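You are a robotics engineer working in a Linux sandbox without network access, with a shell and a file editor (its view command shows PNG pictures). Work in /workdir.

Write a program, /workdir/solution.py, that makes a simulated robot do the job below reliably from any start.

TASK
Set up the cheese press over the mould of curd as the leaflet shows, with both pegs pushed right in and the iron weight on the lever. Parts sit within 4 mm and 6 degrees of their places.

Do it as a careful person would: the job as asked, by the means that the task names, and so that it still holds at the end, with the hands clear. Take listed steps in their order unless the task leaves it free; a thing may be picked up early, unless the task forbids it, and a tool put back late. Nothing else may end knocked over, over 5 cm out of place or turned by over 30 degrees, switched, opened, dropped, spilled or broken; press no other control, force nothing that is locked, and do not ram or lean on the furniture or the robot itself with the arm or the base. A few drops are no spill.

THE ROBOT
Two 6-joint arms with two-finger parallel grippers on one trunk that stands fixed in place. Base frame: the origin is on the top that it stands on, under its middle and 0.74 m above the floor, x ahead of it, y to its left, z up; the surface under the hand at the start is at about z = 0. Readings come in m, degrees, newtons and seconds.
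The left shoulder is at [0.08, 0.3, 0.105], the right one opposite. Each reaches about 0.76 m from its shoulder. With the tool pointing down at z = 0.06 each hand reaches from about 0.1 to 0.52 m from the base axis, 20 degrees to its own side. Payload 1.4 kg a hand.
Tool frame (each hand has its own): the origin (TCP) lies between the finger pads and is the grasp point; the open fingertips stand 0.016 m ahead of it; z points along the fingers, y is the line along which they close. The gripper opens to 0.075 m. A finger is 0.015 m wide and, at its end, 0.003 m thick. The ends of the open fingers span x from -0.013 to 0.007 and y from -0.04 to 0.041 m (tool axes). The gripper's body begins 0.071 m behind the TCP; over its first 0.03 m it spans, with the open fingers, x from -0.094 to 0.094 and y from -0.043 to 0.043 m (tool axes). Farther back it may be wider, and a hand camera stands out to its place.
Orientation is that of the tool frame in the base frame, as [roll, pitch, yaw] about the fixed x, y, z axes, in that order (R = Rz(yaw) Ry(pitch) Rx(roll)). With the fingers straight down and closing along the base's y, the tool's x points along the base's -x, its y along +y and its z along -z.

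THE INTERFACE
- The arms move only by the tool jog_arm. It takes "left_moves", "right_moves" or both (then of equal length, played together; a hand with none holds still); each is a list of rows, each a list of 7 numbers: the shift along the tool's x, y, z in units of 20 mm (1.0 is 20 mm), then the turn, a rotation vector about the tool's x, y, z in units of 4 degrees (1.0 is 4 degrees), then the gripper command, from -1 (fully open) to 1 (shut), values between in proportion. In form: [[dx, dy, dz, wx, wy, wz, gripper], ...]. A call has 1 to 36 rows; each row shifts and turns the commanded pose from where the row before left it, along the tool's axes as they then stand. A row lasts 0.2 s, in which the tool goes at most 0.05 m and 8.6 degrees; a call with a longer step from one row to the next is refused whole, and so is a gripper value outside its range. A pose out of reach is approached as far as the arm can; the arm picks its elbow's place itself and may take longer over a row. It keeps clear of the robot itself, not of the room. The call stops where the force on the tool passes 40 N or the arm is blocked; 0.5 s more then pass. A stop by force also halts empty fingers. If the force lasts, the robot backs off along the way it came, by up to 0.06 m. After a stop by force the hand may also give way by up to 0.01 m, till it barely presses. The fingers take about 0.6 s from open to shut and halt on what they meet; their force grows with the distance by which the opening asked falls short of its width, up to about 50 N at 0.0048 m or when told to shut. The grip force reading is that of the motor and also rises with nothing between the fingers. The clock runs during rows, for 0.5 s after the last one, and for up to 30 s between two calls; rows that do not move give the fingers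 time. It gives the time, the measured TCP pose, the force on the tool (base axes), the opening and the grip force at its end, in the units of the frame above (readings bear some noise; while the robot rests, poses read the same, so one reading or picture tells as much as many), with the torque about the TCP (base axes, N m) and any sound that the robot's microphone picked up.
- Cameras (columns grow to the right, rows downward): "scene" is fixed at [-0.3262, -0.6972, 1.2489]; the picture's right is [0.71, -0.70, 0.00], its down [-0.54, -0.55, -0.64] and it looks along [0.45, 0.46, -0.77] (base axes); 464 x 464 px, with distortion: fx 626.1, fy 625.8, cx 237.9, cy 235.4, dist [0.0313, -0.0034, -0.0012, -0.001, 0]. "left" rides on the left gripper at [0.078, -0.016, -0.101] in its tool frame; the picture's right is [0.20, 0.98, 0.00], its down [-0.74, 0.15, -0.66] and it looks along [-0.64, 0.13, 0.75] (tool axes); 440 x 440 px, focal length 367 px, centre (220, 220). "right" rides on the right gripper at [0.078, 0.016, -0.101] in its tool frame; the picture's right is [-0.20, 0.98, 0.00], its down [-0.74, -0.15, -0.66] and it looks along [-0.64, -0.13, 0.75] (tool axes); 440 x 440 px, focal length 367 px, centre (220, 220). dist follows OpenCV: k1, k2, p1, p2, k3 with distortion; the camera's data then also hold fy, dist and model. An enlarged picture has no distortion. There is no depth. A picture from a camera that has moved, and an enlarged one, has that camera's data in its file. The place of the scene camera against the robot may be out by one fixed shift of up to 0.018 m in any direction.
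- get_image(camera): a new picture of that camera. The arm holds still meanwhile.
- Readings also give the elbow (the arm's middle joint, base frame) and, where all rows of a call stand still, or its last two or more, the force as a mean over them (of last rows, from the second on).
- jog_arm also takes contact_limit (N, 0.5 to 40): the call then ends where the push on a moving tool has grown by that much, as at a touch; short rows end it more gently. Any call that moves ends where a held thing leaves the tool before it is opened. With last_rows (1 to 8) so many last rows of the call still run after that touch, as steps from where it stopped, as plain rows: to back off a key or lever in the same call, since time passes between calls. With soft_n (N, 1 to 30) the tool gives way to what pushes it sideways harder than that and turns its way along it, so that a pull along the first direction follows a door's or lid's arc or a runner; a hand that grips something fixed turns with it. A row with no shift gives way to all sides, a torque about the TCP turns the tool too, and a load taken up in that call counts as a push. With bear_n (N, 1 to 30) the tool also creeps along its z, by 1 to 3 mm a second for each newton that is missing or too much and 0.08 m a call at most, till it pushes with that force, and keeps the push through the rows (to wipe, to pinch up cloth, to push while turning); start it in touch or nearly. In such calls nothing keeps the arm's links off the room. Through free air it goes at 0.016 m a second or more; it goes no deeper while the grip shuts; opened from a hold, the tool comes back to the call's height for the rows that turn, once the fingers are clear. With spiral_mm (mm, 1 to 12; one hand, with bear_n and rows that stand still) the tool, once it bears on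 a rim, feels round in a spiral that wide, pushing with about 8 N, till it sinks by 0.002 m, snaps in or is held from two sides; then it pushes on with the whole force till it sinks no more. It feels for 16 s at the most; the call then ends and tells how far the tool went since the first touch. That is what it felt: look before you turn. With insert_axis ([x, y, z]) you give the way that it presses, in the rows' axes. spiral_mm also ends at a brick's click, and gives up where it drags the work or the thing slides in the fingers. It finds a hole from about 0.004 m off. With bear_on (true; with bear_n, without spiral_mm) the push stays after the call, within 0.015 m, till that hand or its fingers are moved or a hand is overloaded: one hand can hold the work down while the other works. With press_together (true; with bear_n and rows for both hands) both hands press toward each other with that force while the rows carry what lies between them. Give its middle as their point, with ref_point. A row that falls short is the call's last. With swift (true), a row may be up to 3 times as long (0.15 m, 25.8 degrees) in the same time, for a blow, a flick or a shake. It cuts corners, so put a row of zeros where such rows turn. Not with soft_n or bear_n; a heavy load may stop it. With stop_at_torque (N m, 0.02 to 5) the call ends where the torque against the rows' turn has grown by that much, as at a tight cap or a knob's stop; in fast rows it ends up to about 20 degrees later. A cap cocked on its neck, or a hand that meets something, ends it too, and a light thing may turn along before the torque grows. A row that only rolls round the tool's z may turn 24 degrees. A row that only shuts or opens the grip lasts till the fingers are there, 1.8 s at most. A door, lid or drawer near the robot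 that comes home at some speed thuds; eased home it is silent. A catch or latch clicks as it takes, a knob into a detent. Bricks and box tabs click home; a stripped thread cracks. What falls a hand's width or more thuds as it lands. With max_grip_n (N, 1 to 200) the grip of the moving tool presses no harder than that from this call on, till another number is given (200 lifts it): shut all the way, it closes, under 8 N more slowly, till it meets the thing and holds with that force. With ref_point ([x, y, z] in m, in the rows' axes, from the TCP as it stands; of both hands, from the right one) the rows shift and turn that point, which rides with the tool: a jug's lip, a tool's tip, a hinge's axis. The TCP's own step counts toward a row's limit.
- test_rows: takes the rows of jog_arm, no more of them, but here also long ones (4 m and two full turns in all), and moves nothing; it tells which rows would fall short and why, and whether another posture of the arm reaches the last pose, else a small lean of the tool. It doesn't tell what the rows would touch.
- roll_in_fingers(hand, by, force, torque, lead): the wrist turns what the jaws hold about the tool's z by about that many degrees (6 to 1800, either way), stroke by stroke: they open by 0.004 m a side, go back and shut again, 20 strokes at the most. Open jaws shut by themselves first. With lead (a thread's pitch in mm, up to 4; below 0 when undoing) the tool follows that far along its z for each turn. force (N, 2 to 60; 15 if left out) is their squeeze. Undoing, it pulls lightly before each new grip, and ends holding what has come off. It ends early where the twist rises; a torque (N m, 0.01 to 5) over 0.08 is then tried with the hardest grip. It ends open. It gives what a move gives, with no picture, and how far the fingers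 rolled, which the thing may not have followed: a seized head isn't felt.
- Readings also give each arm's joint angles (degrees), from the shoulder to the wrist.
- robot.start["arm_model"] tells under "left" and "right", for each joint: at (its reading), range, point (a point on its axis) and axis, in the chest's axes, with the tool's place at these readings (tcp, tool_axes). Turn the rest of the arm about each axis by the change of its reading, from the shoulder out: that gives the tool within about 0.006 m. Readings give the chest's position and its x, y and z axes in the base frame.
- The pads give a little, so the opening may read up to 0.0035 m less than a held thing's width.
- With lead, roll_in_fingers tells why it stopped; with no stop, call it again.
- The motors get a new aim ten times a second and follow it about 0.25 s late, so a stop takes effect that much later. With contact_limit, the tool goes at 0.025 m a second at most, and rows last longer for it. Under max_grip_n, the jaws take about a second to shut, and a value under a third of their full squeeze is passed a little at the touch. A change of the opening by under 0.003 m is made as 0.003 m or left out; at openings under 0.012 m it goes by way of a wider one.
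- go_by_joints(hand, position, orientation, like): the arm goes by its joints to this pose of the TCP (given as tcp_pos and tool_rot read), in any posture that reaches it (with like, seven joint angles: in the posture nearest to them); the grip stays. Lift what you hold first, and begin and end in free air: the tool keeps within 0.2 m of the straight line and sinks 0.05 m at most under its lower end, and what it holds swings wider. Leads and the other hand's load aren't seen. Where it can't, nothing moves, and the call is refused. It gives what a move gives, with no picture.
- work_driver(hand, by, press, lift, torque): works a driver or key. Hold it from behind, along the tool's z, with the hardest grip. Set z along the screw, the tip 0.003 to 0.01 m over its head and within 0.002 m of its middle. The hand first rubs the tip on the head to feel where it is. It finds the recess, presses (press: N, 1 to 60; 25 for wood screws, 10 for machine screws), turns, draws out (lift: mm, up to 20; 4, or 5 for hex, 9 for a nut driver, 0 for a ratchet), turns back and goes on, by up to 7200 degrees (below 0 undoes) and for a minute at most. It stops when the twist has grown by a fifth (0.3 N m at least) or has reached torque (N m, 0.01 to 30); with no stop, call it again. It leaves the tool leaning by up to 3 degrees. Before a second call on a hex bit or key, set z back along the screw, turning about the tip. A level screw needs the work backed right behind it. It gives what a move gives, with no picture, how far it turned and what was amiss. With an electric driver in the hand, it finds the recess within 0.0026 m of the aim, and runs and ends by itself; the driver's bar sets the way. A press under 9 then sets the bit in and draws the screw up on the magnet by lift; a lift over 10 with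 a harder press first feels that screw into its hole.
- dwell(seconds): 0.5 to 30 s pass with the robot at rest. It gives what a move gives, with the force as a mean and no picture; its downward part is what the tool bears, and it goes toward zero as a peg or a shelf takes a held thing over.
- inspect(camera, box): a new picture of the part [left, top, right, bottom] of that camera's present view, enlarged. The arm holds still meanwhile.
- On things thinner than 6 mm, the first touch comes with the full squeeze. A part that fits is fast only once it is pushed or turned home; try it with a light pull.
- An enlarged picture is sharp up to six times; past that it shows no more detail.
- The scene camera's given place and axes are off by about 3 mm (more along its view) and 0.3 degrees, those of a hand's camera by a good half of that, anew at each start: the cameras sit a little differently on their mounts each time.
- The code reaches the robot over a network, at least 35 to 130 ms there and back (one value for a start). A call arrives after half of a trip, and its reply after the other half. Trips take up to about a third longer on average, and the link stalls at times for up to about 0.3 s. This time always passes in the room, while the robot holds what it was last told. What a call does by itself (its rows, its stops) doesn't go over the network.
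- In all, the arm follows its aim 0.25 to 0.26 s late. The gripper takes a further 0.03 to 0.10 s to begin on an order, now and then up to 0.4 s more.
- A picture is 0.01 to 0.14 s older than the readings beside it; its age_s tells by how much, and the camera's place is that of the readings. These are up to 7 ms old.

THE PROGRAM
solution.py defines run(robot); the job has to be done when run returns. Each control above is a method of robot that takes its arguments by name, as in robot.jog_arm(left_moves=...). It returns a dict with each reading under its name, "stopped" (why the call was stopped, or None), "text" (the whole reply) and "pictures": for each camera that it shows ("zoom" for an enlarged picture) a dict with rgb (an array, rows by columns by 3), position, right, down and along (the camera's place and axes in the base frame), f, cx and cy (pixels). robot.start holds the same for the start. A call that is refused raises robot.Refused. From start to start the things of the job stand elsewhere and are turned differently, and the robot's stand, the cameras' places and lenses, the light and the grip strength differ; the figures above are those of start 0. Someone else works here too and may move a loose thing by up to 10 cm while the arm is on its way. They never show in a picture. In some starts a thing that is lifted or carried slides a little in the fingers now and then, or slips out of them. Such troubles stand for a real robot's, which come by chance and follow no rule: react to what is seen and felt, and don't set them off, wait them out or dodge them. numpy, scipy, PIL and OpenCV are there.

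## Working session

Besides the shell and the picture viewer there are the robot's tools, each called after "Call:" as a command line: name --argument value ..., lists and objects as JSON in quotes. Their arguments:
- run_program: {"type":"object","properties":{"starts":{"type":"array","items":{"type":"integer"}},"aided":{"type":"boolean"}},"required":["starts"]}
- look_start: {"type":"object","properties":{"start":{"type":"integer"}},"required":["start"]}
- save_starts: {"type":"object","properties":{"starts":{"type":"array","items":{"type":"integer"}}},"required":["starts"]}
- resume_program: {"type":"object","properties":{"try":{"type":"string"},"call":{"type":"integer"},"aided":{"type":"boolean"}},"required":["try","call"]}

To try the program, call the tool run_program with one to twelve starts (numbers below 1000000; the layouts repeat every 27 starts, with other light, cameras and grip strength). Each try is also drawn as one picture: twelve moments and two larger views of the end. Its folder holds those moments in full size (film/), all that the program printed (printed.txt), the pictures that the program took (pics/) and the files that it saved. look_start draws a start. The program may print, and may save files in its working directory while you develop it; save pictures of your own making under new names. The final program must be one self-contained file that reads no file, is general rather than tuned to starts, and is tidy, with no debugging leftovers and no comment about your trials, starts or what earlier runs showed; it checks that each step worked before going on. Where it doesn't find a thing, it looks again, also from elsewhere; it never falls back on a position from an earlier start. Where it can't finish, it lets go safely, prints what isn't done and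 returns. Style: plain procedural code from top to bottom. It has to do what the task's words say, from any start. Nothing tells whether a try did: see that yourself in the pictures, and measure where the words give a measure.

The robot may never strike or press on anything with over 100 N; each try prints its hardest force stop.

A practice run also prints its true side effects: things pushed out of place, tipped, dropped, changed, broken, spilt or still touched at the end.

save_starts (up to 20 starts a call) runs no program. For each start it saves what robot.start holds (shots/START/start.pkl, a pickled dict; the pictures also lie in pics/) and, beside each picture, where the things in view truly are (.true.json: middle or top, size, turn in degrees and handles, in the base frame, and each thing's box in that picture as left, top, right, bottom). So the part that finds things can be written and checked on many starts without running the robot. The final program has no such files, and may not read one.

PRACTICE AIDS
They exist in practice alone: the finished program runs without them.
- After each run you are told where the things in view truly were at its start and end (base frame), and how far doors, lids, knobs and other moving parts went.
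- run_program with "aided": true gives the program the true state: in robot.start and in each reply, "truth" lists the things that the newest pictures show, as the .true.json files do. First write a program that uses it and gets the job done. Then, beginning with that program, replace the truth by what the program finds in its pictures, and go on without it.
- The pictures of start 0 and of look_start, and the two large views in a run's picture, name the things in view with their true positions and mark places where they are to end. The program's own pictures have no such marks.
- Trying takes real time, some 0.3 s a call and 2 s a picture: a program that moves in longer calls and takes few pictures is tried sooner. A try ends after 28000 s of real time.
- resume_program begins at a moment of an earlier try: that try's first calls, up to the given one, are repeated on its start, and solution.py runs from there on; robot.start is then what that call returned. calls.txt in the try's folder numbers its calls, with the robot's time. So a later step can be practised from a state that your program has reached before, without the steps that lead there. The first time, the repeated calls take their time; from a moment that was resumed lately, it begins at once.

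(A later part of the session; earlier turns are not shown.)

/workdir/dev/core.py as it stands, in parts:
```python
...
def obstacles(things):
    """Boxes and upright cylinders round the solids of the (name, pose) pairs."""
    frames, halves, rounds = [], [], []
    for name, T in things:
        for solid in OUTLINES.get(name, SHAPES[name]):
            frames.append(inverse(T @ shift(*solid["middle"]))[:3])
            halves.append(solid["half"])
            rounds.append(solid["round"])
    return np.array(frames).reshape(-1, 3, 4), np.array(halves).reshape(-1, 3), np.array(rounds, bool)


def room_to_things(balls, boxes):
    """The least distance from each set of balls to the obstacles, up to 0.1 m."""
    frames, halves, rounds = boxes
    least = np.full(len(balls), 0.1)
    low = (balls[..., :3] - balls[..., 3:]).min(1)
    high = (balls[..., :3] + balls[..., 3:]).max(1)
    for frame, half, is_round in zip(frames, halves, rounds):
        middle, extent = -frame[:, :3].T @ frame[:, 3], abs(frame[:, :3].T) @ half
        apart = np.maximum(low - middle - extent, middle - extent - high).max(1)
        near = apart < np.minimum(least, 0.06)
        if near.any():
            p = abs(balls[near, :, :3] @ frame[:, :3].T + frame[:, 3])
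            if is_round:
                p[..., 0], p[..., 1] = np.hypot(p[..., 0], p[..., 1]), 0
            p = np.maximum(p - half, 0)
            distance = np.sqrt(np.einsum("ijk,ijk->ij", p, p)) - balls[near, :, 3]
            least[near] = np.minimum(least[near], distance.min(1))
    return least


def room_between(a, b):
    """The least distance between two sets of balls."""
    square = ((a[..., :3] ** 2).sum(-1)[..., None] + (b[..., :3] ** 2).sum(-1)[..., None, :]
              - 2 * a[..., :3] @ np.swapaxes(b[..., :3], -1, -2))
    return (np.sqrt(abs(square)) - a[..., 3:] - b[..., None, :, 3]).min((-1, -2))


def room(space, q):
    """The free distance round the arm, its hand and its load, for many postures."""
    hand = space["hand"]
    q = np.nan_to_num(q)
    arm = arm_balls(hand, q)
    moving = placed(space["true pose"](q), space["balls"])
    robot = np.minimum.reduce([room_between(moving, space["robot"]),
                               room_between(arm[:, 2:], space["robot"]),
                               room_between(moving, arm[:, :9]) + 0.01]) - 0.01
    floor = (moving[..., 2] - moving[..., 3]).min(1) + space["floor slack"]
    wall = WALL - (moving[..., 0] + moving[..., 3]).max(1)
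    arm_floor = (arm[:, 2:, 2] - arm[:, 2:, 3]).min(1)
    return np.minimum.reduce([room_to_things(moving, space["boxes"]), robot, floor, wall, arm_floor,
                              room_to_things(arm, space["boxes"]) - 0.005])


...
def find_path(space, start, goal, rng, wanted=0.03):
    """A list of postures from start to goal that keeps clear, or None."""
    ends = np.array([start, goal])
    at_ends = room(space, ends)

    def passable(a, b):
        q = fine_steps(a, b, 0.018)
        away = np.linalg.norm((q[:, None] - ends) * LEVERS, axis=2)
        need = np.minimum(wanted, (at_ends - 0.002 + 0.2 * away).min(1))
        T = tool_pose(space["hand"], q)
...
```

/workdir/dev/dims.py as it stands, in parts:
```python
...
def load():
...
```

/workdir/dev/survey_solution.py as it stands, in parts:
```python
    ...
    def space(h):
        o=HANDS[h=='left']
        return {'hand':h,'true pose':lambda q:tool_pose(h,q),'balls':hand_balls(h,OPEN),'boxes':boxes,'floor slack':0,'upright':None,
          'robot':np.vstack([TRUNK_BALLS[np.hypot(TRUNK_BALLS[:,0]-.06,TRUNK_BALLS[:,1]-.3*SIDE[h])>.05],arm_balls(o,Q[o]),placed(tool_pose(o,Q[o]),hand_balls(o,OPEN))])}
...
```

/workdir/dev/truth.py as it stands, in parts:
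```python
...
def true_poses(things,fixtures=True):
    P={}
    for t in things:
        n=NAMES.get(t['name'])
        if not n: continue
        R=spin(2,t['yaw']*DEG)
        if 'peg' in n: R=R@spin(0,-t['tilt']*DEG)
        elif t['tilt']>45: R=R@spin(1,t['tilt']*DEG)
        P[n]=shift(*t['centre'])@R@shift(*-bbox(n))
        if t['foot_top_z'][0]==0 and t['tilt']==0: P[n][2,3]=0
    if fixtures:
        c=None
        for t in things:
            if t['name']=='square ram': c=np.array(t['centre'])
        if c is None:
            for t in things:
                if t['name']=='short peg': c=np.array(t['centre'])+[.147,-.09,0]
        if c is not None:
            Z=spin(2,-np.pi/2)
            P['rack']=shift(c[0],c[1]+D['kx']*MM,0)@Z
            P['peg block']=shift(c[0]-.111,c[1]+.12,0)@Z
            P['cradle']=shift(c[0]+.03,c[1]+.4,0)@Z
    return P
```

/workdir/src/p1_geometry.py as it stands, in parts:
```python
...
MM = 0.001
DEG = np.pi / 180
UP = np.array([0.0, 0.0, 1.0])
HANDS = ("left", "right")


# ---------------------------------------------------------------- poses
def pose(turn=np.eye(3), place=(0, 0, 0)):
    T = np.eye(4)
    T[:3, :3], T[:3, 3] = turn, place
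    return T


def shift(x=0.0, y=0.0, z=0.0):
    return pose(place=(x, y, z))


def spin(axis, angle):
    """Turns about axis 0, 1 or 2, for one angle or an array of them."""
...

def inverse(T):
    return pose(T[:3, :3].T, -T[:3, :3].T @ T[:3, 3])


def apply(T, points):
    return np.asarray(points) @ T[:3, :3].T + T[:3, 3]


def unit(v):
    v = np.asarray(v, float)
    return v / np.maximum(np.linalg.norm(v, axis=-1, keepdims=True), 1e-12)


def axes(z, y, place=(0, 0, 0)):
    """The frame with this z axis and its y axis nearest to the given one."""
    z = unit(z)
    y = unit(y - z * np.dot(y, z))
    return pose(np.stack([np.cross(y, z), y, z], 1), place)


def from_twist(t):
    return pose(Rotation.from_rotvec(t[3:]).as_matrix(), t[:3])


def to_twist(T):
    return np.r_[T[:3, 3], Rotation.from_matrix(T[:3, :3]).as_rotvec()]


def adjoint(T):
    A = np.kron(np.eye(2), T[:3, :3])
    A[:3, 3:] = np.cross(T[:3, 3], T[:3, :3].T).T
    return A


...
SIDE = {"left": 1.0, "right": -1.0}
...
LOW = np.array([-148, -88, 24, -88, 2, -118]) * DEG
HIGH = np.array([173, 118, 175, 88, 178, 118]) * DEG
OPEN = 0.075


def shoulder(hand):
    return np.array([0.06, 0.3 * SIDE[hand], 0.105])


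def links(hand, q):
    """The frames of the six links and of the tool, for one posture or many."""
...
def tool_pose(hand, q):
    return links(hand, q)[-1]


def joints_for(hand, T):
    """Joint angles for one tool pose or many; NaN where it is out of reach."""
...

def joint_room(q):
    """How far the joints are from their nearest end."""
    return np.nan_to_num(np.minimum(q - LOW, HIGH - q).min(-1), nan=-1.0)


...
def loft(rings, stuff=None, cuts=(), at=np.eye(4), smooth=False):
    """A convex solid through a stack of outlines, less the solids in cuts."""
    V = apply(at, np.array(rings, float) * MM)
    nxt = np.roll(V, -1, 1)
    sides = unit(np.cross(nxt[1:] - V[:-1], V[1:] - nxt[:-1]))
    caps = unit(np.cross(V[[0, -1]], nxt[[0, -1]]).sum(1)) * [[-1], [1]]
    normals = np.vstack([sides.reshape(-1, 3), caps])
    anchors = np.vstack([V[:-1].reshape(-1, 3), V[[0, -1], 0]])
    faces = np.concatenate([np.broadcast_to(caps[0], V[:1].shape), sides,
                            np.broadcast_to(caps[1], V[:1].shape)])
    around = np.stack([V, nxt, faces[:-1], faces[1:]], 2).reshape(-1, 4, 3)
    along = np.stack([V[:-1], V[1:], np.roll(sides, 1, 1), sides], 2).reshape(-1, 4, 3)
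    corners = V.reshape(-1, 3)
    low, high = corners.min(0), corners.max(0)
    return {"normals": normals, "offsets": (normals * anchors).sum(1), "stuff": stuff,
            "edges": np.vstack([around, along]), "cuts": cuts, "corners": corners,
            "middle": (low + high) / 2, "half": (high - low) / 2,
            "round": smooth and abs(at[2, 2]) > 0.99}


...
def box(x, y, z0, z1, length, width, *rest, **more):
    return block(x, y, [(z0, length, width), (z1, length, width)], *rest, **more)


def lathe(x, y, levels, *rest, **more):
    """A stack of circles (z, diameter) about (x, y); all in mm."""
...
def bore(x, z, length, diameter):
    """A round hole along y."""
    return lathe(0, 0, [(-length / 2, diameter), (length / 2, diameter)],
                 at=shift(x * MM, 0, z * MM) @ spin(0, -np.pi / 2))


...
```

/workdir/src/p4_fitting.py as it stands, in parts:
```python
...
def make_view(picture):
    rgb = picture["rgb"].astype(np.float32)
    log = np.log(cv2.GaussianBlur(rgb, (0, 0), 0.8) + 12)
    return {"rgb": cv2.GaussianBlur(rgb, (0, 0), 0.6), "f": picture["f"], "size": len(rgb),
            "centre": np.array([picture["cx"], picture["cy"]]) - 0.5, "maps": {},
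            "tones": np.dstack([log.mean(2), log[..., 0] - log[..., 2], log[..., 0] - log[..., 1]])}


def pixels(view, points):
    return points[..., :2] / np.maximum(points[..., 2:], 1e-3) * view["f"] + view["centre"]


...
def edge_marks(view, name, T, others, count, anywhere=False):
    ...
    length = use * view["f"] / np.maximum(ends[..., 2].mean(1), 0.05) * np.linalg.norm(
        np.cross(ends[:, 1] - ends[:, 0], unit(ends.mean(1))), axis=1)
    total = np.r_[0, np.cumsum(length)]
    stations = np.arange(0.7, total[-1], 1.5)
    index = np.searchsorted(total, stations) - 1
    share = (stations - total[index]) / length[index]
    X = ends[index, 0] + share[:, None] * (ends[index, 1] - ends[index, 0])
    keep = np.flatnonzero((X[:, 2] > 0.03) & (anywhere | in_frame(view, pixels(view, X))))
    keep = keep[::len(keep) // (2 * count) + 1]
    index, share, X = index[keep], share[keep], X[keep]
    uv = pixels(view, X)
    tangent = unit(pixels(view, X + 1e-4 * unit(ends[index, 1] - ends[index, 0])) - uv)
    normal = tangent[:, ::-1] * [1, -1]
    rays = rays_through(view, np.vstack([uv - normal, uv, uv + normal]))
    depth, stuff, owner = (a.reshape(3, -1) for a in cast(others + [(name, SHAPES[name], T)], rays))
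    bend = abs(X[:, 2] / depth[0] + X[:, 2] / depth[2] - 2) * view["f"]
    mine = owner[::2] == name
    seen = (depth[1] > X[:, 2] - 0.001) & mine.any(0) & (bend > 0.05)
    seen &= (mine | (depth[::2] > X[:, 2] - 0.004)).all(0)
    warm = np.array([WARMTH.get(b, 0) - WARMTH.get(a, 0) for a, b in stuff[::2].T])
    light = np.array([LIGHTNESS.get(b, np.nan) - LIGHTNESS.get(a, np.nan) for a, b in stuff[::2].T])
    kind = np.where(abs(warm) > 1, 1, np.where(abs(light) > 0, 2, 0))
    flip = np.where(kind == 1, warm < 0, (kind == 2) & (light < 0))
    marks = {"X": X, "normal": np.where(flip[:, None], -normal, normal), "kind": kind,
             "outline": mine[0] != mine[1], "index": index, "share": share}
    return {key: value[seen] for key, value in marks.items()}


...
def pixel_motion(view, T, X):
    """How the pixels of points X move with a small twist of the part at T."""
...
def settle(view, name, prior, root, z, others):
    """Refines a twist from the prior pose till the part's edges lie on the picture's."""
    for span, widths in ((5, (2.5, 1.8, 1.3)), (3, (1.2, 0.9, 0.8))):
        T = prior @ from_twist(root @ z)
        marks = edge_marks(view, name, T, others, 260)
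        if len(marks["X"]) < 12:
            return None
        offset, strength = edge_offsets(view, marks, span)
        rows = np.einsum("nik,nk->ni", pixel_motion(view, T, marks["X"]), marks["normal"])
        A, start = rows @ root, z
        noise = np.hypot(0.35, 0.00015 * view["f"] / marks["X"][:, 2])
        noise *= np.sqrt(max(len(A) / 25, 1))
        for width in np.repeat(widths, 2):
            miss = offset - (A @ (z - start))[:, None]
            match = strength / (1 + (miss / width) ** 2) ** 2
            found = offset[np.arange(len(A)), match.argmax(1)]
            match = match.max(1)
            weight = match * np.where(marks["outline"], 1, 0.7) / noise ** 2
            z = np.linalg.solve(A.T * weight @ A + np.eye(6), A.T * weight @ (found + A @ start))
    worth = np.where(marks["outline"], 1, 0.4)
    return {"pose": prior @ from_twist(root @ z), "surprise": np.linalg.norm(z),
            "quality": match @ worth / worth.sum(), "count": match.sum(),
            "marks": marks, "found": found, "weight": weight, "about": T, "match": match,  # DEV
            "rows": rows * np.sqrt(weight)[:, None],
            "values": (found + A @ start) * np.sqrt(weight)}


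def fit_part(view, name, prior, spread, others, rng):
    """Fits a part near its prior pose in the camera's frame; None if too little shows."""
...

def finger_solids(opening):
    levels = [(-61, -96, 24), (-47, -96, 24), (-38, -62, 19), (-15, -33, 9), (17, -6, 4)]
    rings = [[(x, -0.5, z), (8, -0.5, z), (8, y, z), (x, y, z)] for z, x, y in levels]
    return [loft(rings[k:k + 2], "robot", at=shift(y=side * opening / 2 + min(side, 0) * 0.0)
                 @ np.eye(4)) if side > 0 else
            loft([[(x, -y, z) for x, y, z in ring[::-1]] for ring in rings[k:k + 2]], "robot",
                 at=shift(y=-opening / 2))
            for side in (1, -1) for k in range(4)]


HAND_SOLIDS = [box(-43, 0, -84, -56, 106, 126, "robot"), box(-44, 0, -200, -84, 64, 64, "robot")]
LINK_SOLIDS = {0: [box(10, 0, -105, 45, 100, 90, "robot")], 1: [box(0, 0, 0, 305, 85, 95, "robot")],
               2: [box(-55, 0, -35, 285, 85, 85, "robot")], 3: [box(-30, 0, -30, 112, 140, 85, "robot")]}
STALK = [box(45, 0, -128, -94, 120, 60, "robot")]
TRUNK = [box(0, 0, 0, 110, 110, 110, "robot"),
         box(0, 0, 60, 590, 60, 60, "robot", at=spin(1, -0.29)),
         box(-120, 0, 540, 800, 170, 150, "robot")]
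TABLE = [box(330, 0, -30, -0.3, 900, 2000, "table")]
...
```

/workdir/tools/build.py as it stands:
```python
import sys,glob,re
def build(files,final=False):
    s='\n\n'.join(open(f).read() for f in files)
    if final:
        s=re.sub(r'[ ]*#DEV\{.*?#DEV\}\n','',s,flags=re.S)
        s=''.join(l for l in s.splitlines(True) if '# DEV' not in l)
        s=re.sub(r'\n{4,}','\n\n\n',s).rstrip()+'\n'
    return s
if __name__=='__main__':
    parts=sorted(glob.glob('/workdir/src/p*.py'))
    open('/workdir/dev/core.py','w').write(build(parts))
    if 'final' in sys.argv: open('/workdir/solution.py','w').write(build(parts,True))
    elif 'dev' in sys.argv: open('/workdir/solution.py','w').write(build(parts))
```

View /workdir/v/a.png

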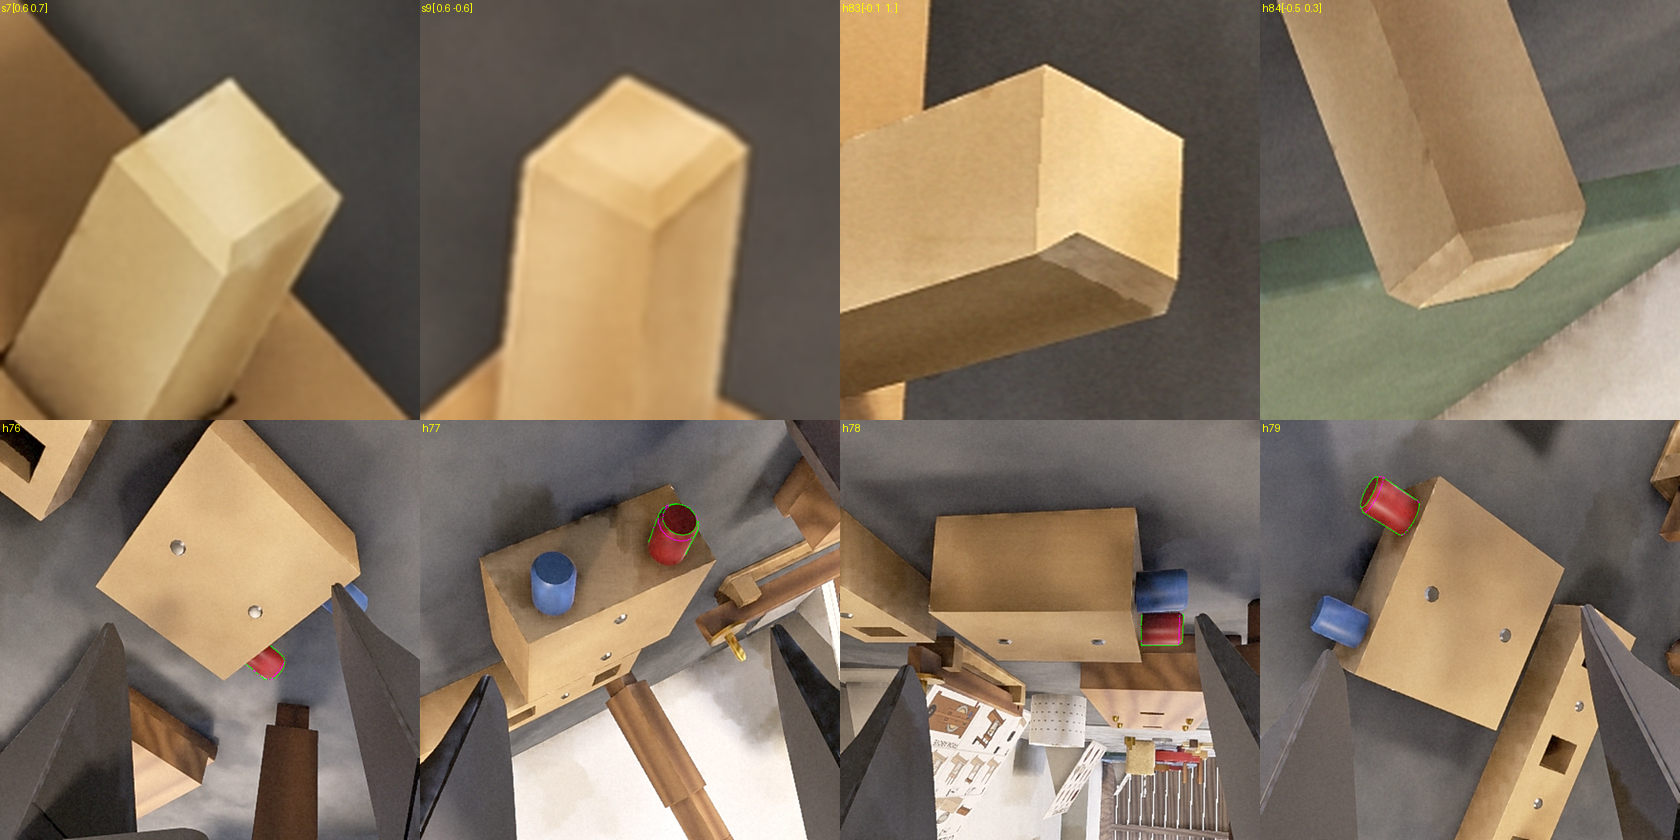

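```bash
cd /workdir; cp src/p2_shapes.py dev/shapes_param.py; cat > src/p2_shapes.py <<'E'
# ---------------------------------------------------------------- the things, in mm

def post_solids(stuff, slot, drilled):
    low = [bore(0, 14.5, 23.7, 8.8)] if drilled else []
    high = [bore(0, 223.2, 29.8, 8.8)] if drilled else []
    tines = [block(0, y, [(slot, 23.7, 8.4), (234.2, 23.7, 8.4), (238, 19, 3.6)], stuff, high)
             for y in (-10.7, 10.7)]
    return [block(0, 0, [(0, 14.8, 18.7), (3.8, 19.8, 23.7), (29.7, 19.8, 23.7)], stuff, low),
            box(0, 0, 29.7, 148.4, 29.3, 35.5, stuff),
            box(0, 0, 148.4, slot, 23.7, 29.8, stuff)] + tines


def peg_solids(stuff, length):
    return [lathe(0, 0, [(-23, 14.4), (-20, 17.8), (-3, 17.8), (0, 14.4)], stuff),
            lathe(0, 0, [(0, 8), (length - 8, 8), (length, 2)], "brass")]


def cup_solids(stuff, levels, floor, inside):
    return [lathe(0, 0, levels, stuff, [lathe(0, 0, [(floor, inside), (levels[-1][0], inside)])])]


def pairs(a, b):
    return list(itertools.product((-a, a), (-b, b)))


SHAPES = {
    "base": [box(0, 0, 16, 46, 340, 112, "wood",
                 [box(x, 0, 16, 46, 20, 24) for x in (-130, 20)] + [bore(-130, 31, 112, 8.8)])]
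    + [box(x, 0, 0, 16, 24, 132, "wood") for x in (-158, 158)]
    + [lathe(x - 55, y, [(46, 7.8), (50, 7.8), (53, 4)], "brass") for x, y in pairs(40.4, 40.4)],
    "dish": cup_solids("steel", [(0, 100), (2, 104), (18, 104)], 4, 96.7),
    "mould": cup_solids("white", [(0, 83), (72, 83)], 48, 75.5),
    "follower": [lathe(0, 0, [(0, 67), (4, 73), (15, 73)], "pale"),
                 lathe(0, 0, [(15, 29.4), (38, 29.4)], "pale")],
    "drilled post": post_solids("dark", 205.3, True),
    "plain post": post_solids("wood", 199, False),
    "long peg": peg_solids("red", 81),
    "rail": [box(0, 0, 0, 15.7, 204, 48, "wood",
                 [box(x, 0, 0, 15.7, 25, 31) for x in (-75, 75)] + [box(0, 0, 0, 15.7, 19, 19)])],
    "ram": [block(0, 0, [(0, 14, 14), (3.5, 18, 18), (82.5, 18, 18), (86, 14, 14)], "pale")],
    "lever": [box(0, 0, 11.3, 33, 313.6, 12, "wood", [bore(-132.2, 22.5, 12, 8.8)]),
              box(-150.8, 0, -0.5, 11.3, 12, 12, "wood"),
              lathe(139, 0, [(33, 36), (36, 36)], "brass"),
              lathe(139, 0, [(36, 7.9), (59, 7.9), (63, 2)], "brass")],
    "short peg": peg_solids("blue", 39),
    "weight": cup_solids("iron", [(0, 50), (33, 50)], 0, 13),
    "rack": [box(0, 0, 0, 34.3, 190, 50, "pale",
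                 [box(70, 0, 4, 34.3, 20, 20)] + [box(x, 0, 4, 34.3, 22, 26) for x in (0, -70)])],
    "peg block": [box(0, 0, 0, 44.3, 99.6, 89.6, "pale")],
    "cradle": [box(0, 0, 0, 3, 240, 36, "pale")]
    + [box(x, y, 3, 26.2, 20, 11, "pale") for x, y in pairs(110, 12.6)],
    "leaflet": [block(0, 0, [(0, 420, 193), (265, 420, 2)], "paper")],
}


def cup_outline(floor, height, diameter):
    wall = [box(diameter / 2 - 2, 0, 0, height, 4, diameter / 5, at=spin(2, a))
            for a in np.arange(16) * np.pi / 8]
    return [lathe(0, 0, [(0, diameter), (floor, diameter)])] + wall


OUTLINES = dict(SHAPES, dish=cup_outline(4, 18, 104), mould=cup_outline(48, 72, 83),
                leaflet=[box(0, 0, 53 * k, 53 * k + 53, 420, 193 - 38 * k) for k in range(5)])
CORNERS = {name: np.vstack([s["corners"] for s in solids]) for name, solids in SHAPES.items()}
MIDDLE = {name: (c.min(0) + c.max(0)) / 2 for name, c in CORNERS.items()}
E
python3 - <<'E'
import re
s=open('/workdir/src/p1_geometry.py').read()
s=s.replace('''def inverse(T):
    return pose(T[:3, :3].T, -T[:3, :3].T @ T[:3, 3])
''','''def inverse(T):
    back = np.array(T)
    back[..., :3, :3] = np.swapaxes(T[..., :3, :3], -1, -2)
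    back[..., :3, 3:] = -back[..., :3, :3] @ T[..., :3, 3:]
    return back


def moved(T, by):
    """The pose or poses T, shifted along the room's axes."""
    return T + np.asarray(by)[..., None] * [0, 0, 0, 1] if np.shape(by)[-1] == 4 else \\
        T + np.insert(by, 3, 0, -1)[..., None] * [0, 0, 0, 1]
''')
s=s.replace('''    return T + np.asarray(by)[..., None] * [0, 0, 0, 1] if np.shape(by)[-1] == 4 else \\
        T + np.insert''','''    return T + np.insert''')
s=s.replace('''    return np.asarray(points) @ T[:3, :3].T + T[:3, 3]''','''    return np.asarray(points) @ T[:3, :3].T + T[:3, 3]''')
s=s.replace('''def joint_room(q):''','''def joint_lines(hand, frames):
    """The directions of the six joints' axes and a point on each."""
    s = SIDE[hand]
    ways = [sign * F[..., :3, axis] for F, axis, sign in
            zip(frames, (2, 1, 1, 1, 0, 2), (-s, 1, 1, 1, -s, -s))]
    return np.stack(ways, -2), np.stack([F[..., :3, 3] for F in frames[:6]], -2)


def torques(hand, frames, point, force):
    """The joint torques of a force (room axes) at a point (tool axes)."""
    ways, pivots = joint_lines(hand, frames)
    at = frames[-1][..., :3, :] @ np.r_[point, 1]
    return (np.cross(at[..., None, :] - pivots, force) * ways).sum(-1)


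def joint_room(q):''')
s=s.replace("OPEN = 0.075\n","OPEN = 0.075\nSTIFFNESS = np.array([80, 80, 80, 10, 10, 10])\nFRICTION = np.array([0.17, 0.28, 0.4, 0.3, 0.4, 0.33]) * DEG\n")
s=s.replace('HANDS = ("left", "right")\n','HANDS = ("left", "right")\nOTHER = {"left": "right", "right": "left"}\n')
open('/workdir/src/p1_geometry.py','w').write(s)

s=open('/workdir/src/p4_fitting.py').read()
s=s.replace('''             "outline": mine[0] != mine[1], "index": index, "share": share}''','''             "index": index, "share": share,  # DEV
             "outline": mine[0] != mine[1],
             "outward": np.where(flip, -1, 1) * (mine[0] * 1 - mine[1])}''')
s=s.replace('''        A, start = rows @ root, z
''','''        swell = marks["outward"] * np.hypot(0.3, 0.0002 * view["f"] / marks["X"][:, 2])
        A, start = np.c_[rows @ root, swell], np.r_[z[:6], 0]
        z = start
''').replace("T = prior @ from_twist(root @ z)\n        marks","T = prior @ from_twist(root @ z[:6])\n        marks").replace("A + np.eye(6), A.T","A + np.eye(7), A.T")
s=s.replace('''    return {"pose": prior @ from_twist(root @ z), "surprise": np.linalg.norm(z),''','''    return {"pose": prior @ from_twist(root @ z[:6]), "surprise": np.linalg.norm(z),
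            "middle": apply(inverse(T), marks["X"].mean(0)), "swell": swell * np.sqrt(weight),''')
i=s.index('def finger_solids');j=s.index('HAND_SOLIDS')
s=s[:i]+'''def finger_solids(opening):
    levels = [(-61, -96, 24), (-47, -96, 24), (-38, -62, 19), (-15, -33, 9), (17, -6, 4)]
    solids = []
    for side in (1, -1):
        rings = [[(x, -0.5 * side, z), (8, -0.5 * side, z), (8, y * side, z), (x, y * side, z)][::side]
                 for z, x, y in levels]
        solids += [loft(rings[k:k + 2], "robot", at=shift(y=side * opening / 2)) for k in range(4)]
    return solids


'''+s[j:]
open('/workdir/src/p4_fitting.py','w').write(s)
E
cat > src/p5_belief.py <<'E'
# ---------------------------------------------------------------- what is known, and how well
#
# One Kalman filter holds the errors of both arms and the poses of the cameras and things.
# Each pose hangs on a parent: the room, an arm, a hand or another thing.

def doubt(shifts, turns):
    """The covariance of a pose from its spreads in mm and degrees."""
    return np.diag(np.r_[np.ones(3) * shifts * MM, np.ones(3) * turns * DEG] ** 2)


ARM_DOUBT = np.diag(np.r_[np.repeat([2.0, 0.5, 0.2], 6) ** 2 * DEG ** 2,
                          np.diag(doubt(4, 0.35)), np.diag(doubt(1.5, 0.1))])
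PLAY = doubt(0.8, 0.15)
PARK = np.array([-20, -35, 95, 45, 90, 0]) * DEG
CAMERAS = {"scene": "scene", "left": "left camera", "right": "right camera"}


def camera_pose(picture):
    turn = np.stack([picture[key] for key in ("right", "down", "along")], 1)
    return pose(Rotation.from_matrix(turn).as_matrix(), picture["position"])


def read_pose(reply, hand):
    turn = Rotation.from_euler("xyz", reply[hand + "_tool_rot"], degrees=True)
    return pose(turn.as_matrix(), reply[hand + "_tcp_pos"])


def read_joints(reply, hand):
    rounded = np.delete(reply[hand + "_joint angles"], 2) * DEG
    exact = joints_for(hand, read_pose(reply, hand))
    return exact if abs(exact - rounded).max() < DEG else rounded


def new_world(robot):
    start = robot.start
    sizes = {hand + " arm": len(ARM_DOUBT) for hand in HANDS}
    sizes.update({name: 6 for name in (*HANDS, *CAMERAS.values(), *SHAPES)})
    ends = np.cumsum(list(sizes.values()))
    w = {"robot": robot, "rng": np.random.default_rng(0), "frames": {}, "resting": {},
         "block": {name: slice(end - n, end) for (name, n), end in zip(sizes.items(), ends)},
         "cov": np.zeros((ends[-1], ends[-1])), "lens": start["pictures"], "done": []}
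    for key, value in (("errors", np.zeros(len(ARM_DOUBT))), ("load", (0.0, np.zeros(3))),
                       ("held", None), ("opening", OPEN), ("width", OPEN), ("bias", np.zeros(6))):
        w[key] = dict.fromkeys(HANDS, value)
    w["q"] = {hand: read_joints(start, hand) for hand in HANDS}
    w["aim"] = dict(w["q"])
    set_frame(w, "scene", "room", camera_pose(start["pictures"]["scene"]), doubt(9, 0.3))
    for hand in HANDS:
        block = w["block"][hand + " arm"]
        w["cov"][block, block] = ARM_DOUBT
        set_frame(w, hand, hand + " arm", np.eye(4), PLAY)
        mount = inverse(read_pose(start, hand)) @ camera_pose(start["pictures"][hand])
        set_frame(w, CAMERAS[hand], hand, mount, doubt(1.6, 0.2))
    return w


def set_frame(w, name, parent, T, spread, slope=None):
    """Hangs a pose on a parent; slope tells how it depends on what was known before."""
    block, cov = w["block"][name], w["cov"]
    slope = np.zeros((6, len(cov))) if slope is None else slope
    cross = slope @ cov
    cross[:, block] = cross @ slope.T + spread
    cov[block], cov[:, block] = cross, cross.T
    w["frames"][name] = (parent, T)


def loosen(w, name, spread):
    block = w["block"][name]
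    w["cov"][block, block] += spread


def load_torques(w, hand, frames):
    newtons, point = w["load"][hand]
    return torques(hand, frames, point, -newtons * UP)


def bending(w, hand, q):
    """What the errors of the joints' readings grow with: nothing, the angle, the burden."""
    frames = links(hand, q)
    burden = torques(hand, frames, (-0.04, 0, -0.13), -12 * UP) + load_torques(w, hand, frames)
    return np.stack([np.ones_like(burden), q - PARK, burden], -2)


def arm_pose(w, hand, q):
    """Where the tool truly is when the joints read q, and the frames of the links."""
    errors, foot = w["errors"][hand], shift(*shoulder(hand))
    frames = links(hand, q + (bending(w, hand, q) * errors[:18].reshape(3, 6)).sum(-2))
    stand = foot @ from_twist(errors[18:24]) @ inverse(foot)
    return stand @ frames[-1] @ from_twist(errors[24:]), frames


def true_pose(w, hand, q):
    return arm_pose(w, hand, q)[0] @ w["frames"][hand][1]


def reading_for(w, hand, T, rounds=2):
    """What the joints have to read for the tool to be truly at T."""
    q = joints_for(hand, T)
    for _ in range(rounds):
        q = joints_for(hand, T @ inverse(true_pose(w, hand, q)) @ tool_pose(hand, q))
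    return q


def locate(w, name):
    """A pose in the room, and how it changes with the filter's state."""
    if name in w["frames"]:
        parent, T = w["frames"][name]
        P, slope = locate(w, parent)
        slope = adjoint(inverse(T)) @ slope
        slope[:, w["block"][name]] += np.eye(6)
        return P @ T, slope
    slope = np.zeros((6, len(w["cov"])))
    if name == "room":
        return np.eye(4), slope
    hand = name.split()[0]
    T, frames = arm_pose(w, hand, w["q"][hand])
    ways, pivots = joint_lines(hand, frames)
    joints = np.c_[np.cross(ways, T[:3, 3] - pivots) @ T[:3, :3], ways @ T[:3, :3]].T
    slope[:, w["block"][name]] = np.hstack(
        [joints * row for row in bending(w, hand, w["q"][hand])]
        + [adjoint(inverse(T) @ shift(*shoulder(hand))), np.eye(6)])
    return T, slope


def where(w, name):
    return locate(w, name)[0]


def relative(w, parent, name):
    """A pose in another's frame, its slope and its covariance."""
    (A, a), (B, b) = locate(w, parent), locate(w, name)
    T = inverse(A) @ B
    slope = b - adjoint(inverse(T)) @ a
    return T, slope, slope @ w["cov"] @ slope.T


def rehang(w, name, parent, spread, turned=np.eye(4)):
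    """Gives a thing a new parent, and new axes if it is turned into itself."""
    T, slope, _ = relative(w, parent, name)
    set_frame(w, name, parent, T @ turned, spread, adjoint(inverse(turned)) @ slope)


def correct(w, slope, values, noise):
    """Takes in a measurement."""
    cross = w["cov"] @ slope.T
    gain = np.linalg.solve(slope @ cross + noise, cross.T).T
    w["cov"] -= gain @ cross.T
    w["cov"] = (w["cov"] + w["cov"].T) / 2
    change = gain @ values
    for hand in HANDS:
        w["errors"][hand] = w["errors"][hand] + change[w["block"][hand + " arm"]]
    for name, (parent, T) in w["frames"].items():
        w["frames"][name] = (parent, T @ from_twist(change[w["block"][name]]))


def take_in(w, reply):
    """Notes the readings of a reply; an arm's play changes as it moves."""
    w["reply"] = reply
    for hand in HANDS:
        q = read_joints(reply, hand)
        keep = np.exp(-np.linalg.norm((q - w["q"][hand]) * LEVERS) / 0.08)
        parent, T = w["frames"][hand]
        slope = np.zeros((6, len(w["cov"])))
        slope[:, w["block"][hand]] = keep * np.eye(6)
        set_frame(w, hand, parent, from_twist(keep * to_twist(T)), (1 - keep ** 2) * PLAY, slope)
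        w["q"][hand], w["width"][hand] = q, reply[hand + "_grip_width"]
    return reply


def things(w, *but):
    return [(name, where(w, name)) for name in SHAPES if name in w["frames"] and name not in but]


# ---------------------------------------------------------------- looking

def scenery(w, viewer, *but):
    """All that can hide something from a camera, in the room's frame."""
    items = [("trunk", TRUNK, np.eye(4)), ("table", TABLE, np.eye(4))]
    for hand in HANDS:
        solids = HAND_SOLIDS + finger_solids(w["width"][hand])
        if hand != viewer:
            frames = arm_pose(w, hand, w["q"][hand])[1]
            items += [(hand, LINK_SOLIDS[k], frames[k]) for k in LINK_SOLIDS]
            solids = solids + STALK
        items.append((hand, solids, where(w, hand)))
    return items + [(name, SHAPES[name], T) for name, T in things(w, *but)]


def seen_from(T, items):
    return [(name, solids, inverse(T) @ at) for name, solids, at in items]


def window(w, camera, name, points):
    """The square of a camera's view that holds these points of a thing, or None."""
    lens = w["lens"][camera]
    size = len(lens["rgb"])
    view = {"f": lens["f"], "centre": np.array([lens["cx"], lens["cy"]]), "size": size}
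    T, _, spread = relative(w, CAMERAS[camera], name)
    X = apply(T, points)
    X = X[X[:, 2] > 0.04]
    if not len(X):
        return None
    uv = pixels(view, X)
    motion = pixel_motion(view, T, X.mean(0, keepdims=True))[0]
    blur = np.sqrt(np.linalg.eigvalsh(motion.T @ spread @ motion)[-1])
    low, high = np.maximum(uv.min(0) - 3 * blur, 0), np.minimum(uv.max(0) + 3 * blur, size)
    if (high - low).min() < 6:
        return None
    side = int(np.clip(max(1.15 * (high - low).max(), 16 * blur), size / 6 + 1, size))
    left, top = np.clip((low + high - side) / 2, 0, size - side).astype(int).tolist()
    return [left, top, left + side, top + side]


def snap(w, camera, square=None):
    size = len(w["lens"][camera]["rgb"])
    reply = take_in(w, w["robot"].inspect(camera=camera, box=square or [0, 0, size, size]))
    return dict(make_view(reply["pictures"]["zoom"]), camera=camera)


def fit_in(w, view, name):
    camera = CAMERAS[view["camera"]]
    T, _, spread = relative(w, camera, name)
    others = seen_from(where(w, camera), scenery(w, view["camera"], name))
    return fit_part(view, name, T, 1.5 * spread + doubt(0.3, 0.1), others, w["rng"])


def believe(w, view, name, fit):
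    """Takes in a fit, with room for the flaws of the shape and the lens."""
    T, slope, _ = relative(w, CAMERAS[view["camera"]], name)
    sight = fit["middle"] - inverse(T)[:3, 3]
    flaws = doubt(0.15, 0.06)
    flaws[:3, :3] += np.outer(sight, sight) * 0.002 ** 2
    about = adjoint(shift(*fit["middle"]))
    basis, rows = np.linalg.qr(np.c_[fit["rows"], fit["swell"]])
    rows, swell = rows[:, :6], rows[:, 6]
    noise = np.eye(7) + np.outer(swell, swell) + rows @ about @ flaws @ about.T @ rows.T
    correct(w, rows @ slope, basis.T @ fit["values"], noise)


def measure(w, view, name):
    """True if the picture shows the thing about where it should be, None if it cannot."""
    fit = fit_in(w, view, name)
    dev_fit(w, view, name, fit)  # DEV
    if fit is None or fit["length"] < 60:
        return None
    if fit["quality"] < GOOD_FIT.get(name, 0.45) or fit["surprise"] > 5:
        return False
    believe(w, view, name, fit)
    return True


GOOD_FIT = {"dish": 0.38, "mould": 0.4}


def look(w, camera, names, point=None, reach=0.04):
    """Pictures the last named thing, or the part of it round a point, and measures all."""
    points = CORNERS[names[-1]]
    if point is not None:
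        points = point + reach * np.vstack([np.eye(3), -np.eye(3)])
    square = window(w, camera, names[-1], points)
    if square is None:
        return None
    view = snap(w, camera, square)
    return [measure(w, view, name) for name in names if name in w["frames"]][-1]
E
python3 - <<'E'
s=open('/workdir/src/p4_fitting.py').read()
s=s.replace('''    keep = keep[::len(keep) // (2 * count) + 1]
''','''    stride = len(keep) // (2 * count) + 1
    keep = keep[::stride]
''').replace('''             "outline": mine[0] != mine[1],
''','''             "outline": mine[0] != mine[1], "length": np.full(len(X), 1.5 * stride),
''').replace('''"count": match.sum(),''','''"length": marks["length"].sum(),
            "count": match.sum(),  # DEV''')
open('/workdir/src/p4_fitting.py','w').write(s)
E
cat > src/p3_paths.py <<'E'
# ---------------------------------------------------------------- keeping clear

def row_of_balls(a, b, count):
    return np.linspace(a, b, count) * MM


FINGER_BALLS = np.array([(0, 1.5, 12, 4), (2, 3, 2, 5), (-9, 3, 1, 5), (1, 4, -10, 6),
                         (-12, 4, -11, 7), (-23, 4, -13, 6), (-1, 6, -24, 8), (-18, 6, -25, 9),
                         (-36, 6, -27, 8), (-4, 10, -42, 12), (-28, 10, -42, 12),
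                         (-52, 10, -44, 12), (-4, 11, -60, 13), (-30, 11, -60, 13),
                         (-58, 11, -58, 13), (-82, 11, -58, 14)]) * MM
LINK_BALLS = {1: row_of_balls((0, 0, 40, 45), (0, 0, 264, 50), 6),
              2: row_of_balls((-55, 0, 10, 45), (-60, 0, 245, 42), 7),
              3: np.array([(-40, 0, 35, 42), (-62, 0, 74, 40), (0, 0, 45, 38)]) * MM}
TRUNK_BALLS = np.vstack([row_of_balls((0, 0, 30, 60), (-150, 0, 520, 40), 9),
                         row_of_balls((-150, 0, 580, 40), (-100, 0, 800, 80), 4)])
WALL = 0.73
LEVERS = np.array([0.5, 0.5, 0.4, 0.3, 0.25, 0.15])


def hand_balls(hand, opening):
    """Balls (x, y, z, radius) that fill the gripper, in the tool's frame; fingers first."""
    finger = FINGER_BALLS + [0, opening / 2, 0, 0]
    body = [(x, y, -70, 15) for x in (-80, -56, -32, -8) for y in (-30, 0, 30)]
    camera = [(85, -17 * SIDE[hand], -109, 20), (-84, 0, -92, 16)]
    return np.vstack([np.stack([finger, finger * [1, -1, 1, 1]], 1).reshape(-1, 4),
                      np.array(body + camera) * MM,
                      row_of_balls((-44, 0, -95, 32), (-44, 0, -170, 34), 4),
                      row_of_balls((0, -6 * SIDE[hand], -112, 10),
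                                   (60, -14 * SIDE[hand], -112, 10), 4)])


# The nearer to the fingertips, the less room a ball of the hand needs at a grasp.
NIMBLE = np.repeat([4.0, 2.0, 1.0], [6, 12, 36])


def part_balls(name):
    balls = []
    for solid in SHAPES[name]:
        half = solid["half"]
        radius = np.clip(half.min(), 0.004, 0.018 if solid["round"] else 0.012)
        grid = np.array(list(itertools.product(*[
            np.linspace(-h, h, int(np.ceil(h / radius / 0.9)) + 1)
            for h in np.maximum(half - radius, 0)])))
        if solid["round"] and half[0] > radius:
            reach = np.maximum(np.hypot(grid[:, 0], grid[:, 1]), half[0] - radius)
            grid[:, :2] *= ((half[0] - radius) / reach)[:, None]
        balls.append(np.c_[grid + solid["middle"], np.full(len(grid), radius)])
    return np.vstack(balls)


def placed(frames, balls):
    centres = balls[..., :3] @ np.swapaxes(frames[..., :3, :3], -1, -2) + frames[..., None, :3, 3]
    return np.concatenate([centres, np.broadcast_to(balls[..., 3:], centres[..., :1].shape)], -1)


def arm_balls(frames):
    return np.concatenate([placed(frames[k], LINK_BALLS[k]) for k in LINK_BALLS], -2)


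def stand_balls(hand):
    y = 300 * SIDE[hand]
    return row_of_balls((60, y, 20, 52), (70, y, 105, 52), 3)


def obstacles(things):
    """Boxes and upright cylinders round the solids of the (name, pose) pairs."""
    solids = [(solid, T) for name, T in things for solid in OUTLINES[name]]
    frames = [inverse(T @ solid["frame"])[:3] for solid, T in solids]
    return frames, [solid["half"] for solid, _ in solids], [solid["round"] for solid, _ in solids]


def room_to_things(balls, boxes, nimble=1.0):
    """The least distance from each set of balls to the obstacles, up to 0.1 m."""
    least = np.full(len(balls), 0.1)
    low = (balls[..., :3] - balls[..., 3:]).min(1)
    high = (balls[..., :3] + balls[..., 3:]).max(1)
    for frame, half, is_round in zip(*boxes):
        middle, extent = -frame[:, :3].T @ frame[:, 3], abs(frame[:, :3].T) @ half
        apart = np.maximum(low - middle - extent, middle - extent - high).max(1)
        near = apart < np.minimum(least, 0.06)
        if near.any():
            p = abs(balls[near, :, :3] @ frame[:, :3].T + frame[:, 3])
            if is_round:
                p[..., 0], p[..., 1] = np.hypot(p[..., 0], p[..., 1]), 0
            p = np.maximum(p - half, 0)
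            distance = np.sqrt(np.einsum("ijk,ijk->ij", p, p)) - balls[near, :, 3]
            least[near] = np.minimum(least[near], (distance * nimble).min(1))
    return least


def room_between(a, b):
    """The least distance between two sets of balls."""
    square = ((a[..., :3] ** 2).sum(-1)[..., None] + (b[..., :3] ** 2).sum(-1)[..., None, :]
              - 2 * a[..., :3] @ np.swapaxes(b[..., :3], -1, -2))
    return (np.sqrt(abs(square)) - a[..., 3:] - b[..., None, :, 3]).min((-1, -2))


def body_balls(w, hand, q):
    """The balls of an arm, its hand and what it holds."""
    T, frames = arm_pose(w, hand, q)
    return np.concatenate([arm_balls(frames), placed(T, laden_balls(w, hand))], -2)


def laden_balls(w, hand):
    balls, name = hand_balls(hand, w["opening"][hand]), w["held"][hand]
    if name and w["frames"][name][0] == hand:
        return np.vstack([balls, placed(w["frames"][name][1], part_balls(name))])
    return balls


def space_for(w, hand, *but, alone=False):
    """What a hand has to keep clear of; alone leaves out the other arm."""
    other = OTHER[hand]
    robot = [TRUNK_BALLS, stand_balls(other)]
    if not alone:
        robot.append(body_balls(w, other, w["q"][other]))
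    return {"w": w, "hand": hand, "balls": laden_balls(w, hand), "robot": np.vstack(robot),
            "boxes": obstacles(things(w, w["held"][hand], *but)), "nimble": 1.0}


def room(space, q):
    """The free distance round the arm, its hand and its load, for many postures."""
    w, hand = space["w"], space["hand"]
    T, frames = arm_pose(w, hand, np.nan_to_num(q))
    arm, tool = arm_balls(frames), placed(T @ w["frames"][hand][1], space["balls"])
    robot = np.minimum.reduce([room_between(tool, space["robot"]) - 0.005,
                               room_between(arm[:, 2:], space["robot"]) - 0.005,
                               room_between(tool, stand_balls(hand)),
                               room_between(tool, arm[:, :9])])
    floor = ((tool[..., 2] - tool[..., 3]) * space["nimble"]).min(1)
    wall = WALL - (tool[..., 0] + tool[..., 3]).max(1)
    arm_floor = (arm[:, 2:, 2] - arm[:, 2:, 3]).min(1)
    return np.minimum.reduce([room_to_things(tool, space["boxes"], space["nimble"]), robot, floor,
                              wall, arm_floor, room_to_things(arm, space["boxes"]) - 0.005])


def fine_steps(a, b, step):
    count = int(np.linalg.norm((b - a) * LEVERS) / step) + 2
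    return np.linspace(a, b, count)


def find_path(space, start, goal, wanted, upright=None):
    """A list of postures from start to goal that keeps clear, or None."""
    hand, rng = space["hand"], space["w"]["rng"]
    ends = np.array([start, goal])
    at_ends = room(space, ends)

    def passable(a, b):
        q = fine_steps(a, b, 0.018)
        away = np.linalg.norm((q[:, None] - ends) * LEVERS, axis=2)
        need = np.minimum(wanted, (at_ends - 0.002 + 0.2 * away).min(1))
        T = tool_pose(hand, q)
        good = abs(np.nan_to_num(joints_for(hand, T), nan=9) - q).max(1) < 0.01
        if upright is not None:
            good &= (T[:, :3, :3] @ upright)[:, 2] > np.cos(20 * DEG)
        return good.all() and (room(space, q) >= need).all()

    def sample(attempt):
        if attempt % 4 == 3 and upright is None:
            return rng.uniform(LOW, HIGH) * [0.7, 0.8, 1, 1, 1, 1]
        tree = trees[rng.integers(2)]
        q = tree[rng.integers(len(tree))][0]
        toward = ends[rng.integers(2)] - q
        q = q + rng.uniform() ** 2 * toward + rng.normal(0, 0.25 * rng.uniform(), 6)
        T = moved(tool_pose(hand, q), rng.uniform(0, 0.15) * UP)
        if upright is not None:
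            T[:3, :3] = Rotation.from_rotvec(np.cross(T[:3, :3] @ upright, UP)).as_matrix() @ T[:3, :3]
        higher = joints_for(hand, T)
        return q if np.isnan(higher).any() else higher

    path = [start, goal] if passable(start, goal) else None
    trees = [[(start, None)], [(goal, None)]]
    for attempt in range(0 if path else 400):
        q = np.clip(sample(attempt), LOW + 0.06, HIGH - 0.06)
        if room(space, q[None])[0] < wanted / 2:
            continue
        joined = []
        for tree in trees:
            nodes = np.array([node for node, _ in tree])
            for k in np.argsort(np.linalg.norm((nodes - q) * LEVERS, axis=1))[:2]:
                if passable(nodes[k], q):
                    tree.append((q, tree[k]))
                    joined.append(tree[-1])
                    break
        if len(joined) == 2:
            halves = [[], []]
            for half, node in zip(halves, joined):
                while node:
                    half.append(node[0])
                    node = node[1]
            path = halves[0][::-1] + halves[1][1:]
            break
    for _ in range(12 if path and len(path) > 2 else 0):
        i, j = sorted(rng.choice(len(path), 2, replace=False))
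        if j > i + 1 and passable(path[i], path[j]):
            path = path[:i + 1] + path[j:]
    return path
E
python3 - <<'E'
s=open('/workdir/src/p1_geometry.py').read()
s=s.replace('''    corners = V.reshape(-1, 3)
    low, high = corners.min(0), corners.max(0)
''','''    own = np.reshape(rings, (-1, 3)) * MM
    low, high = own.min(0), own.max(0)
    frame = at @ shift(*(low + high) / 2)
''').replace('''"cuts": cuts, "corners": corners,
            "middle": (low + high) / 2, "half": (high - low) / 2,
            "round": smooth and abs(at[2, 2]) > 0.99}''','''"cuts": cuts, "corners": V.reshape(-1, 3),
            "frame": frame, "middle": frame[:3, 3], "half": (high - low) / 2, "round": smooth}''')
open('/workdir/src/p1_geometry.py','w').write(s)
s=open('/workdir/dev/truth.py').read()
s=s.replace("D['kx']*MM","0.07")
open('/workdir/dev/truth.py','w').write(s)
E
git init -q . 2>/dev/null; cat > src/p9_dev.py <<'E'
#DEV{
def dev_fit(w, view, name, fit):
    if w.get("dev_fit"):
        w["dev_fit"](w, view, name, fit)
#DEV}
E
python3 tools/build.py; cat > /tmp/c1.py <<'E'
import sys;sys.path.insert(0,'/workdir/dev')
from truth import *
import pickle,time
np.set_printoptions(precision=1,suppress=True,linewidth=160)
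for s in (18,22):
    st,out=pickle.load(open(f'/workdir/runs/008_start{s}/survey.pkl','rb'));P=true_poses(st['truth'])
    w=new_world(type('R',(),{'start':st}))
    for n,T in P.items(): set_frame(w,n,'room',T,doubt([1,1,.2] if n in SHAPES and n not in('cradle','rack') else 2,[.1,.1,.5]) if 'peg' not in n else doubt(1,1))
    E=[];t=time.time()
    def hook(w,view,name,fit):
        if fit is None: return
        T=relative(w,CAMERAS[view['camera']],name)[0];d=to_twist(inverse(T)@fit['pose'])
        E.append((view['camera'],name,fit['quality'],fit['surprise'],np.linalg.norm(apply(fit['pose'],fit['middle'])-apply(T,fit['middle']))*1000,np.degrees(np.linalg.norm(d[3:]))))
    w['dev_fit']=hook
    for n,h,r,q,p,z in out:
        take_in(w,r)
        for pic in (p,z):
            if pic: measure(w,dict(make_view(pic),camera=h),n)
    print(s,time.time()-t,len(E))
    print(' | '.join('%s %s q%.2f s%.1f %.1fmm %.1fd'%(e[0][0],e[1][:5],*e[2:]) for e in (E[:10]+E[22:30] if s==18 else [e for i,e in enumerate(E) if e[2]<.5 or e[3]>3.5])))
    print(np.median([e[2:] for e in E],0),[ (n,to_twist(inverse(P[n])@where(w,n))[:3]*1000) for n in P])
E
python3 /tmp/c1.py
```

```text
18 2.394242525100708 44
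l base q0.85 s2.2 16.6mm 3.9d | l base q0.58 s1.5 11.2mm 1.6d | l base q0.63 s1.8 11.3mm 1.6d | l base q0.78 s1.4 4.4mm 0.6d | l base q0.57 s2.1 5.6mm 1.0d | l base q0.69 s1.3 1.1mm 0.4d | l base q0.56 s0.8 0.9mm 0.1d | l base q0.67 s0.9 0.8mm 0.2d | l base q0.84 s1.4 2.1mm 0.2d | l base q0.71 s1.0 1.2mm 0.1d | r base q0.68 s0.6 1.7mm 0.4d | r base q0.59 s1.0 1.7mm 0.8d | r base q0.73 s0.8 1.6mm 0.7d | r base q0.59 s0.4 1.0mm 0.1d | r base q0.73 s0.7 0.3mm 0.2d | r base q0.64 s1.4 2.1mm 0.6d | r base q0.61 s0.8 0.5mm 0.2d | r base q0.81 s1.2 1.3mm 0.3d
[0.7 1.  1.1 0.2] [('base', array([0.2, 0.5, 0. ])), ('dish', array([0., 0., 0.])), ('mould', array([-0.,  0.,  0.])), ('follower', array([-0.,  0.,  0.])), ('drilled post', array([ 0., -0.,  0.])), ('plain post', array([0., 0., 0.])), ('rail', array([ 0., -0.,  0.])), ('ram', array([0., 0., 0.])), ('lever', array([0., 0., 0.])), ('weight', array([-0.,  0.,  0.])), ('long peg', array([0., 0., 0.])), ('leaflet', array([0., 0., 0.])), ('rack', array([0., 0., 0.])), ('peg block', array([0., 0., 0.])), ('cradle', array([0., 0., 0.]))]
22 6.559737205505371 134
l lever q0.46 s0.8 0.4mm 0.1d | l mould q0.49 s1.2 0.5mm 0.3d | l follo q0.01 s0.3 0.4mm 0.0d | l follo q0.01 s0.1 0.2mm 0.0d | l follo q0.01 s0.5 0.9mm 0.0d | l follo q0.01 s0.0 0.1mm 0.0d | l follo q0.02 s0.5 0.9mm 0.1d | l follo q0.01 s0.5 0.9mm 0.1d | l weigh q0.13 s2.1 4.3mm 0.2d | l weigh q0.06 s0.9 1.7mm 0.1d | r drill q0.43 s0.5 0.1mm 0.0d
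[0.7 0.8 0.8 0.1] [('base', array([-0.5,  0.3, -0. ])), ('dish', array([0.6, 0.7, 0.1])), ('mould', array([-0.2, -0.4, -0.1])), ('follower', array([0., 0., 0.])), ('drilled post', array([ 0.1, -0.5, -0.1])), ('plain post', array([-0.3,  0.1, -0.1])), ('rail', array([-0.5, -0.3,  0. ])), ('ram', array([0.2, 0.3, 0. ])), ('lever', array([ 0.2, -0.3,  0. ])), ('weight', array([ 0.6, -0.1, -0. ])), ('long peg', array([0., 0., 0.])), ('leaflet', array([0., 0., 0.])), ('rack', array([-0.5, -0.4,  1. ])), ('peg block', array([-0.4,  0.6,  1.2])), ('cradle', array([0., 0., 0.]))]
```

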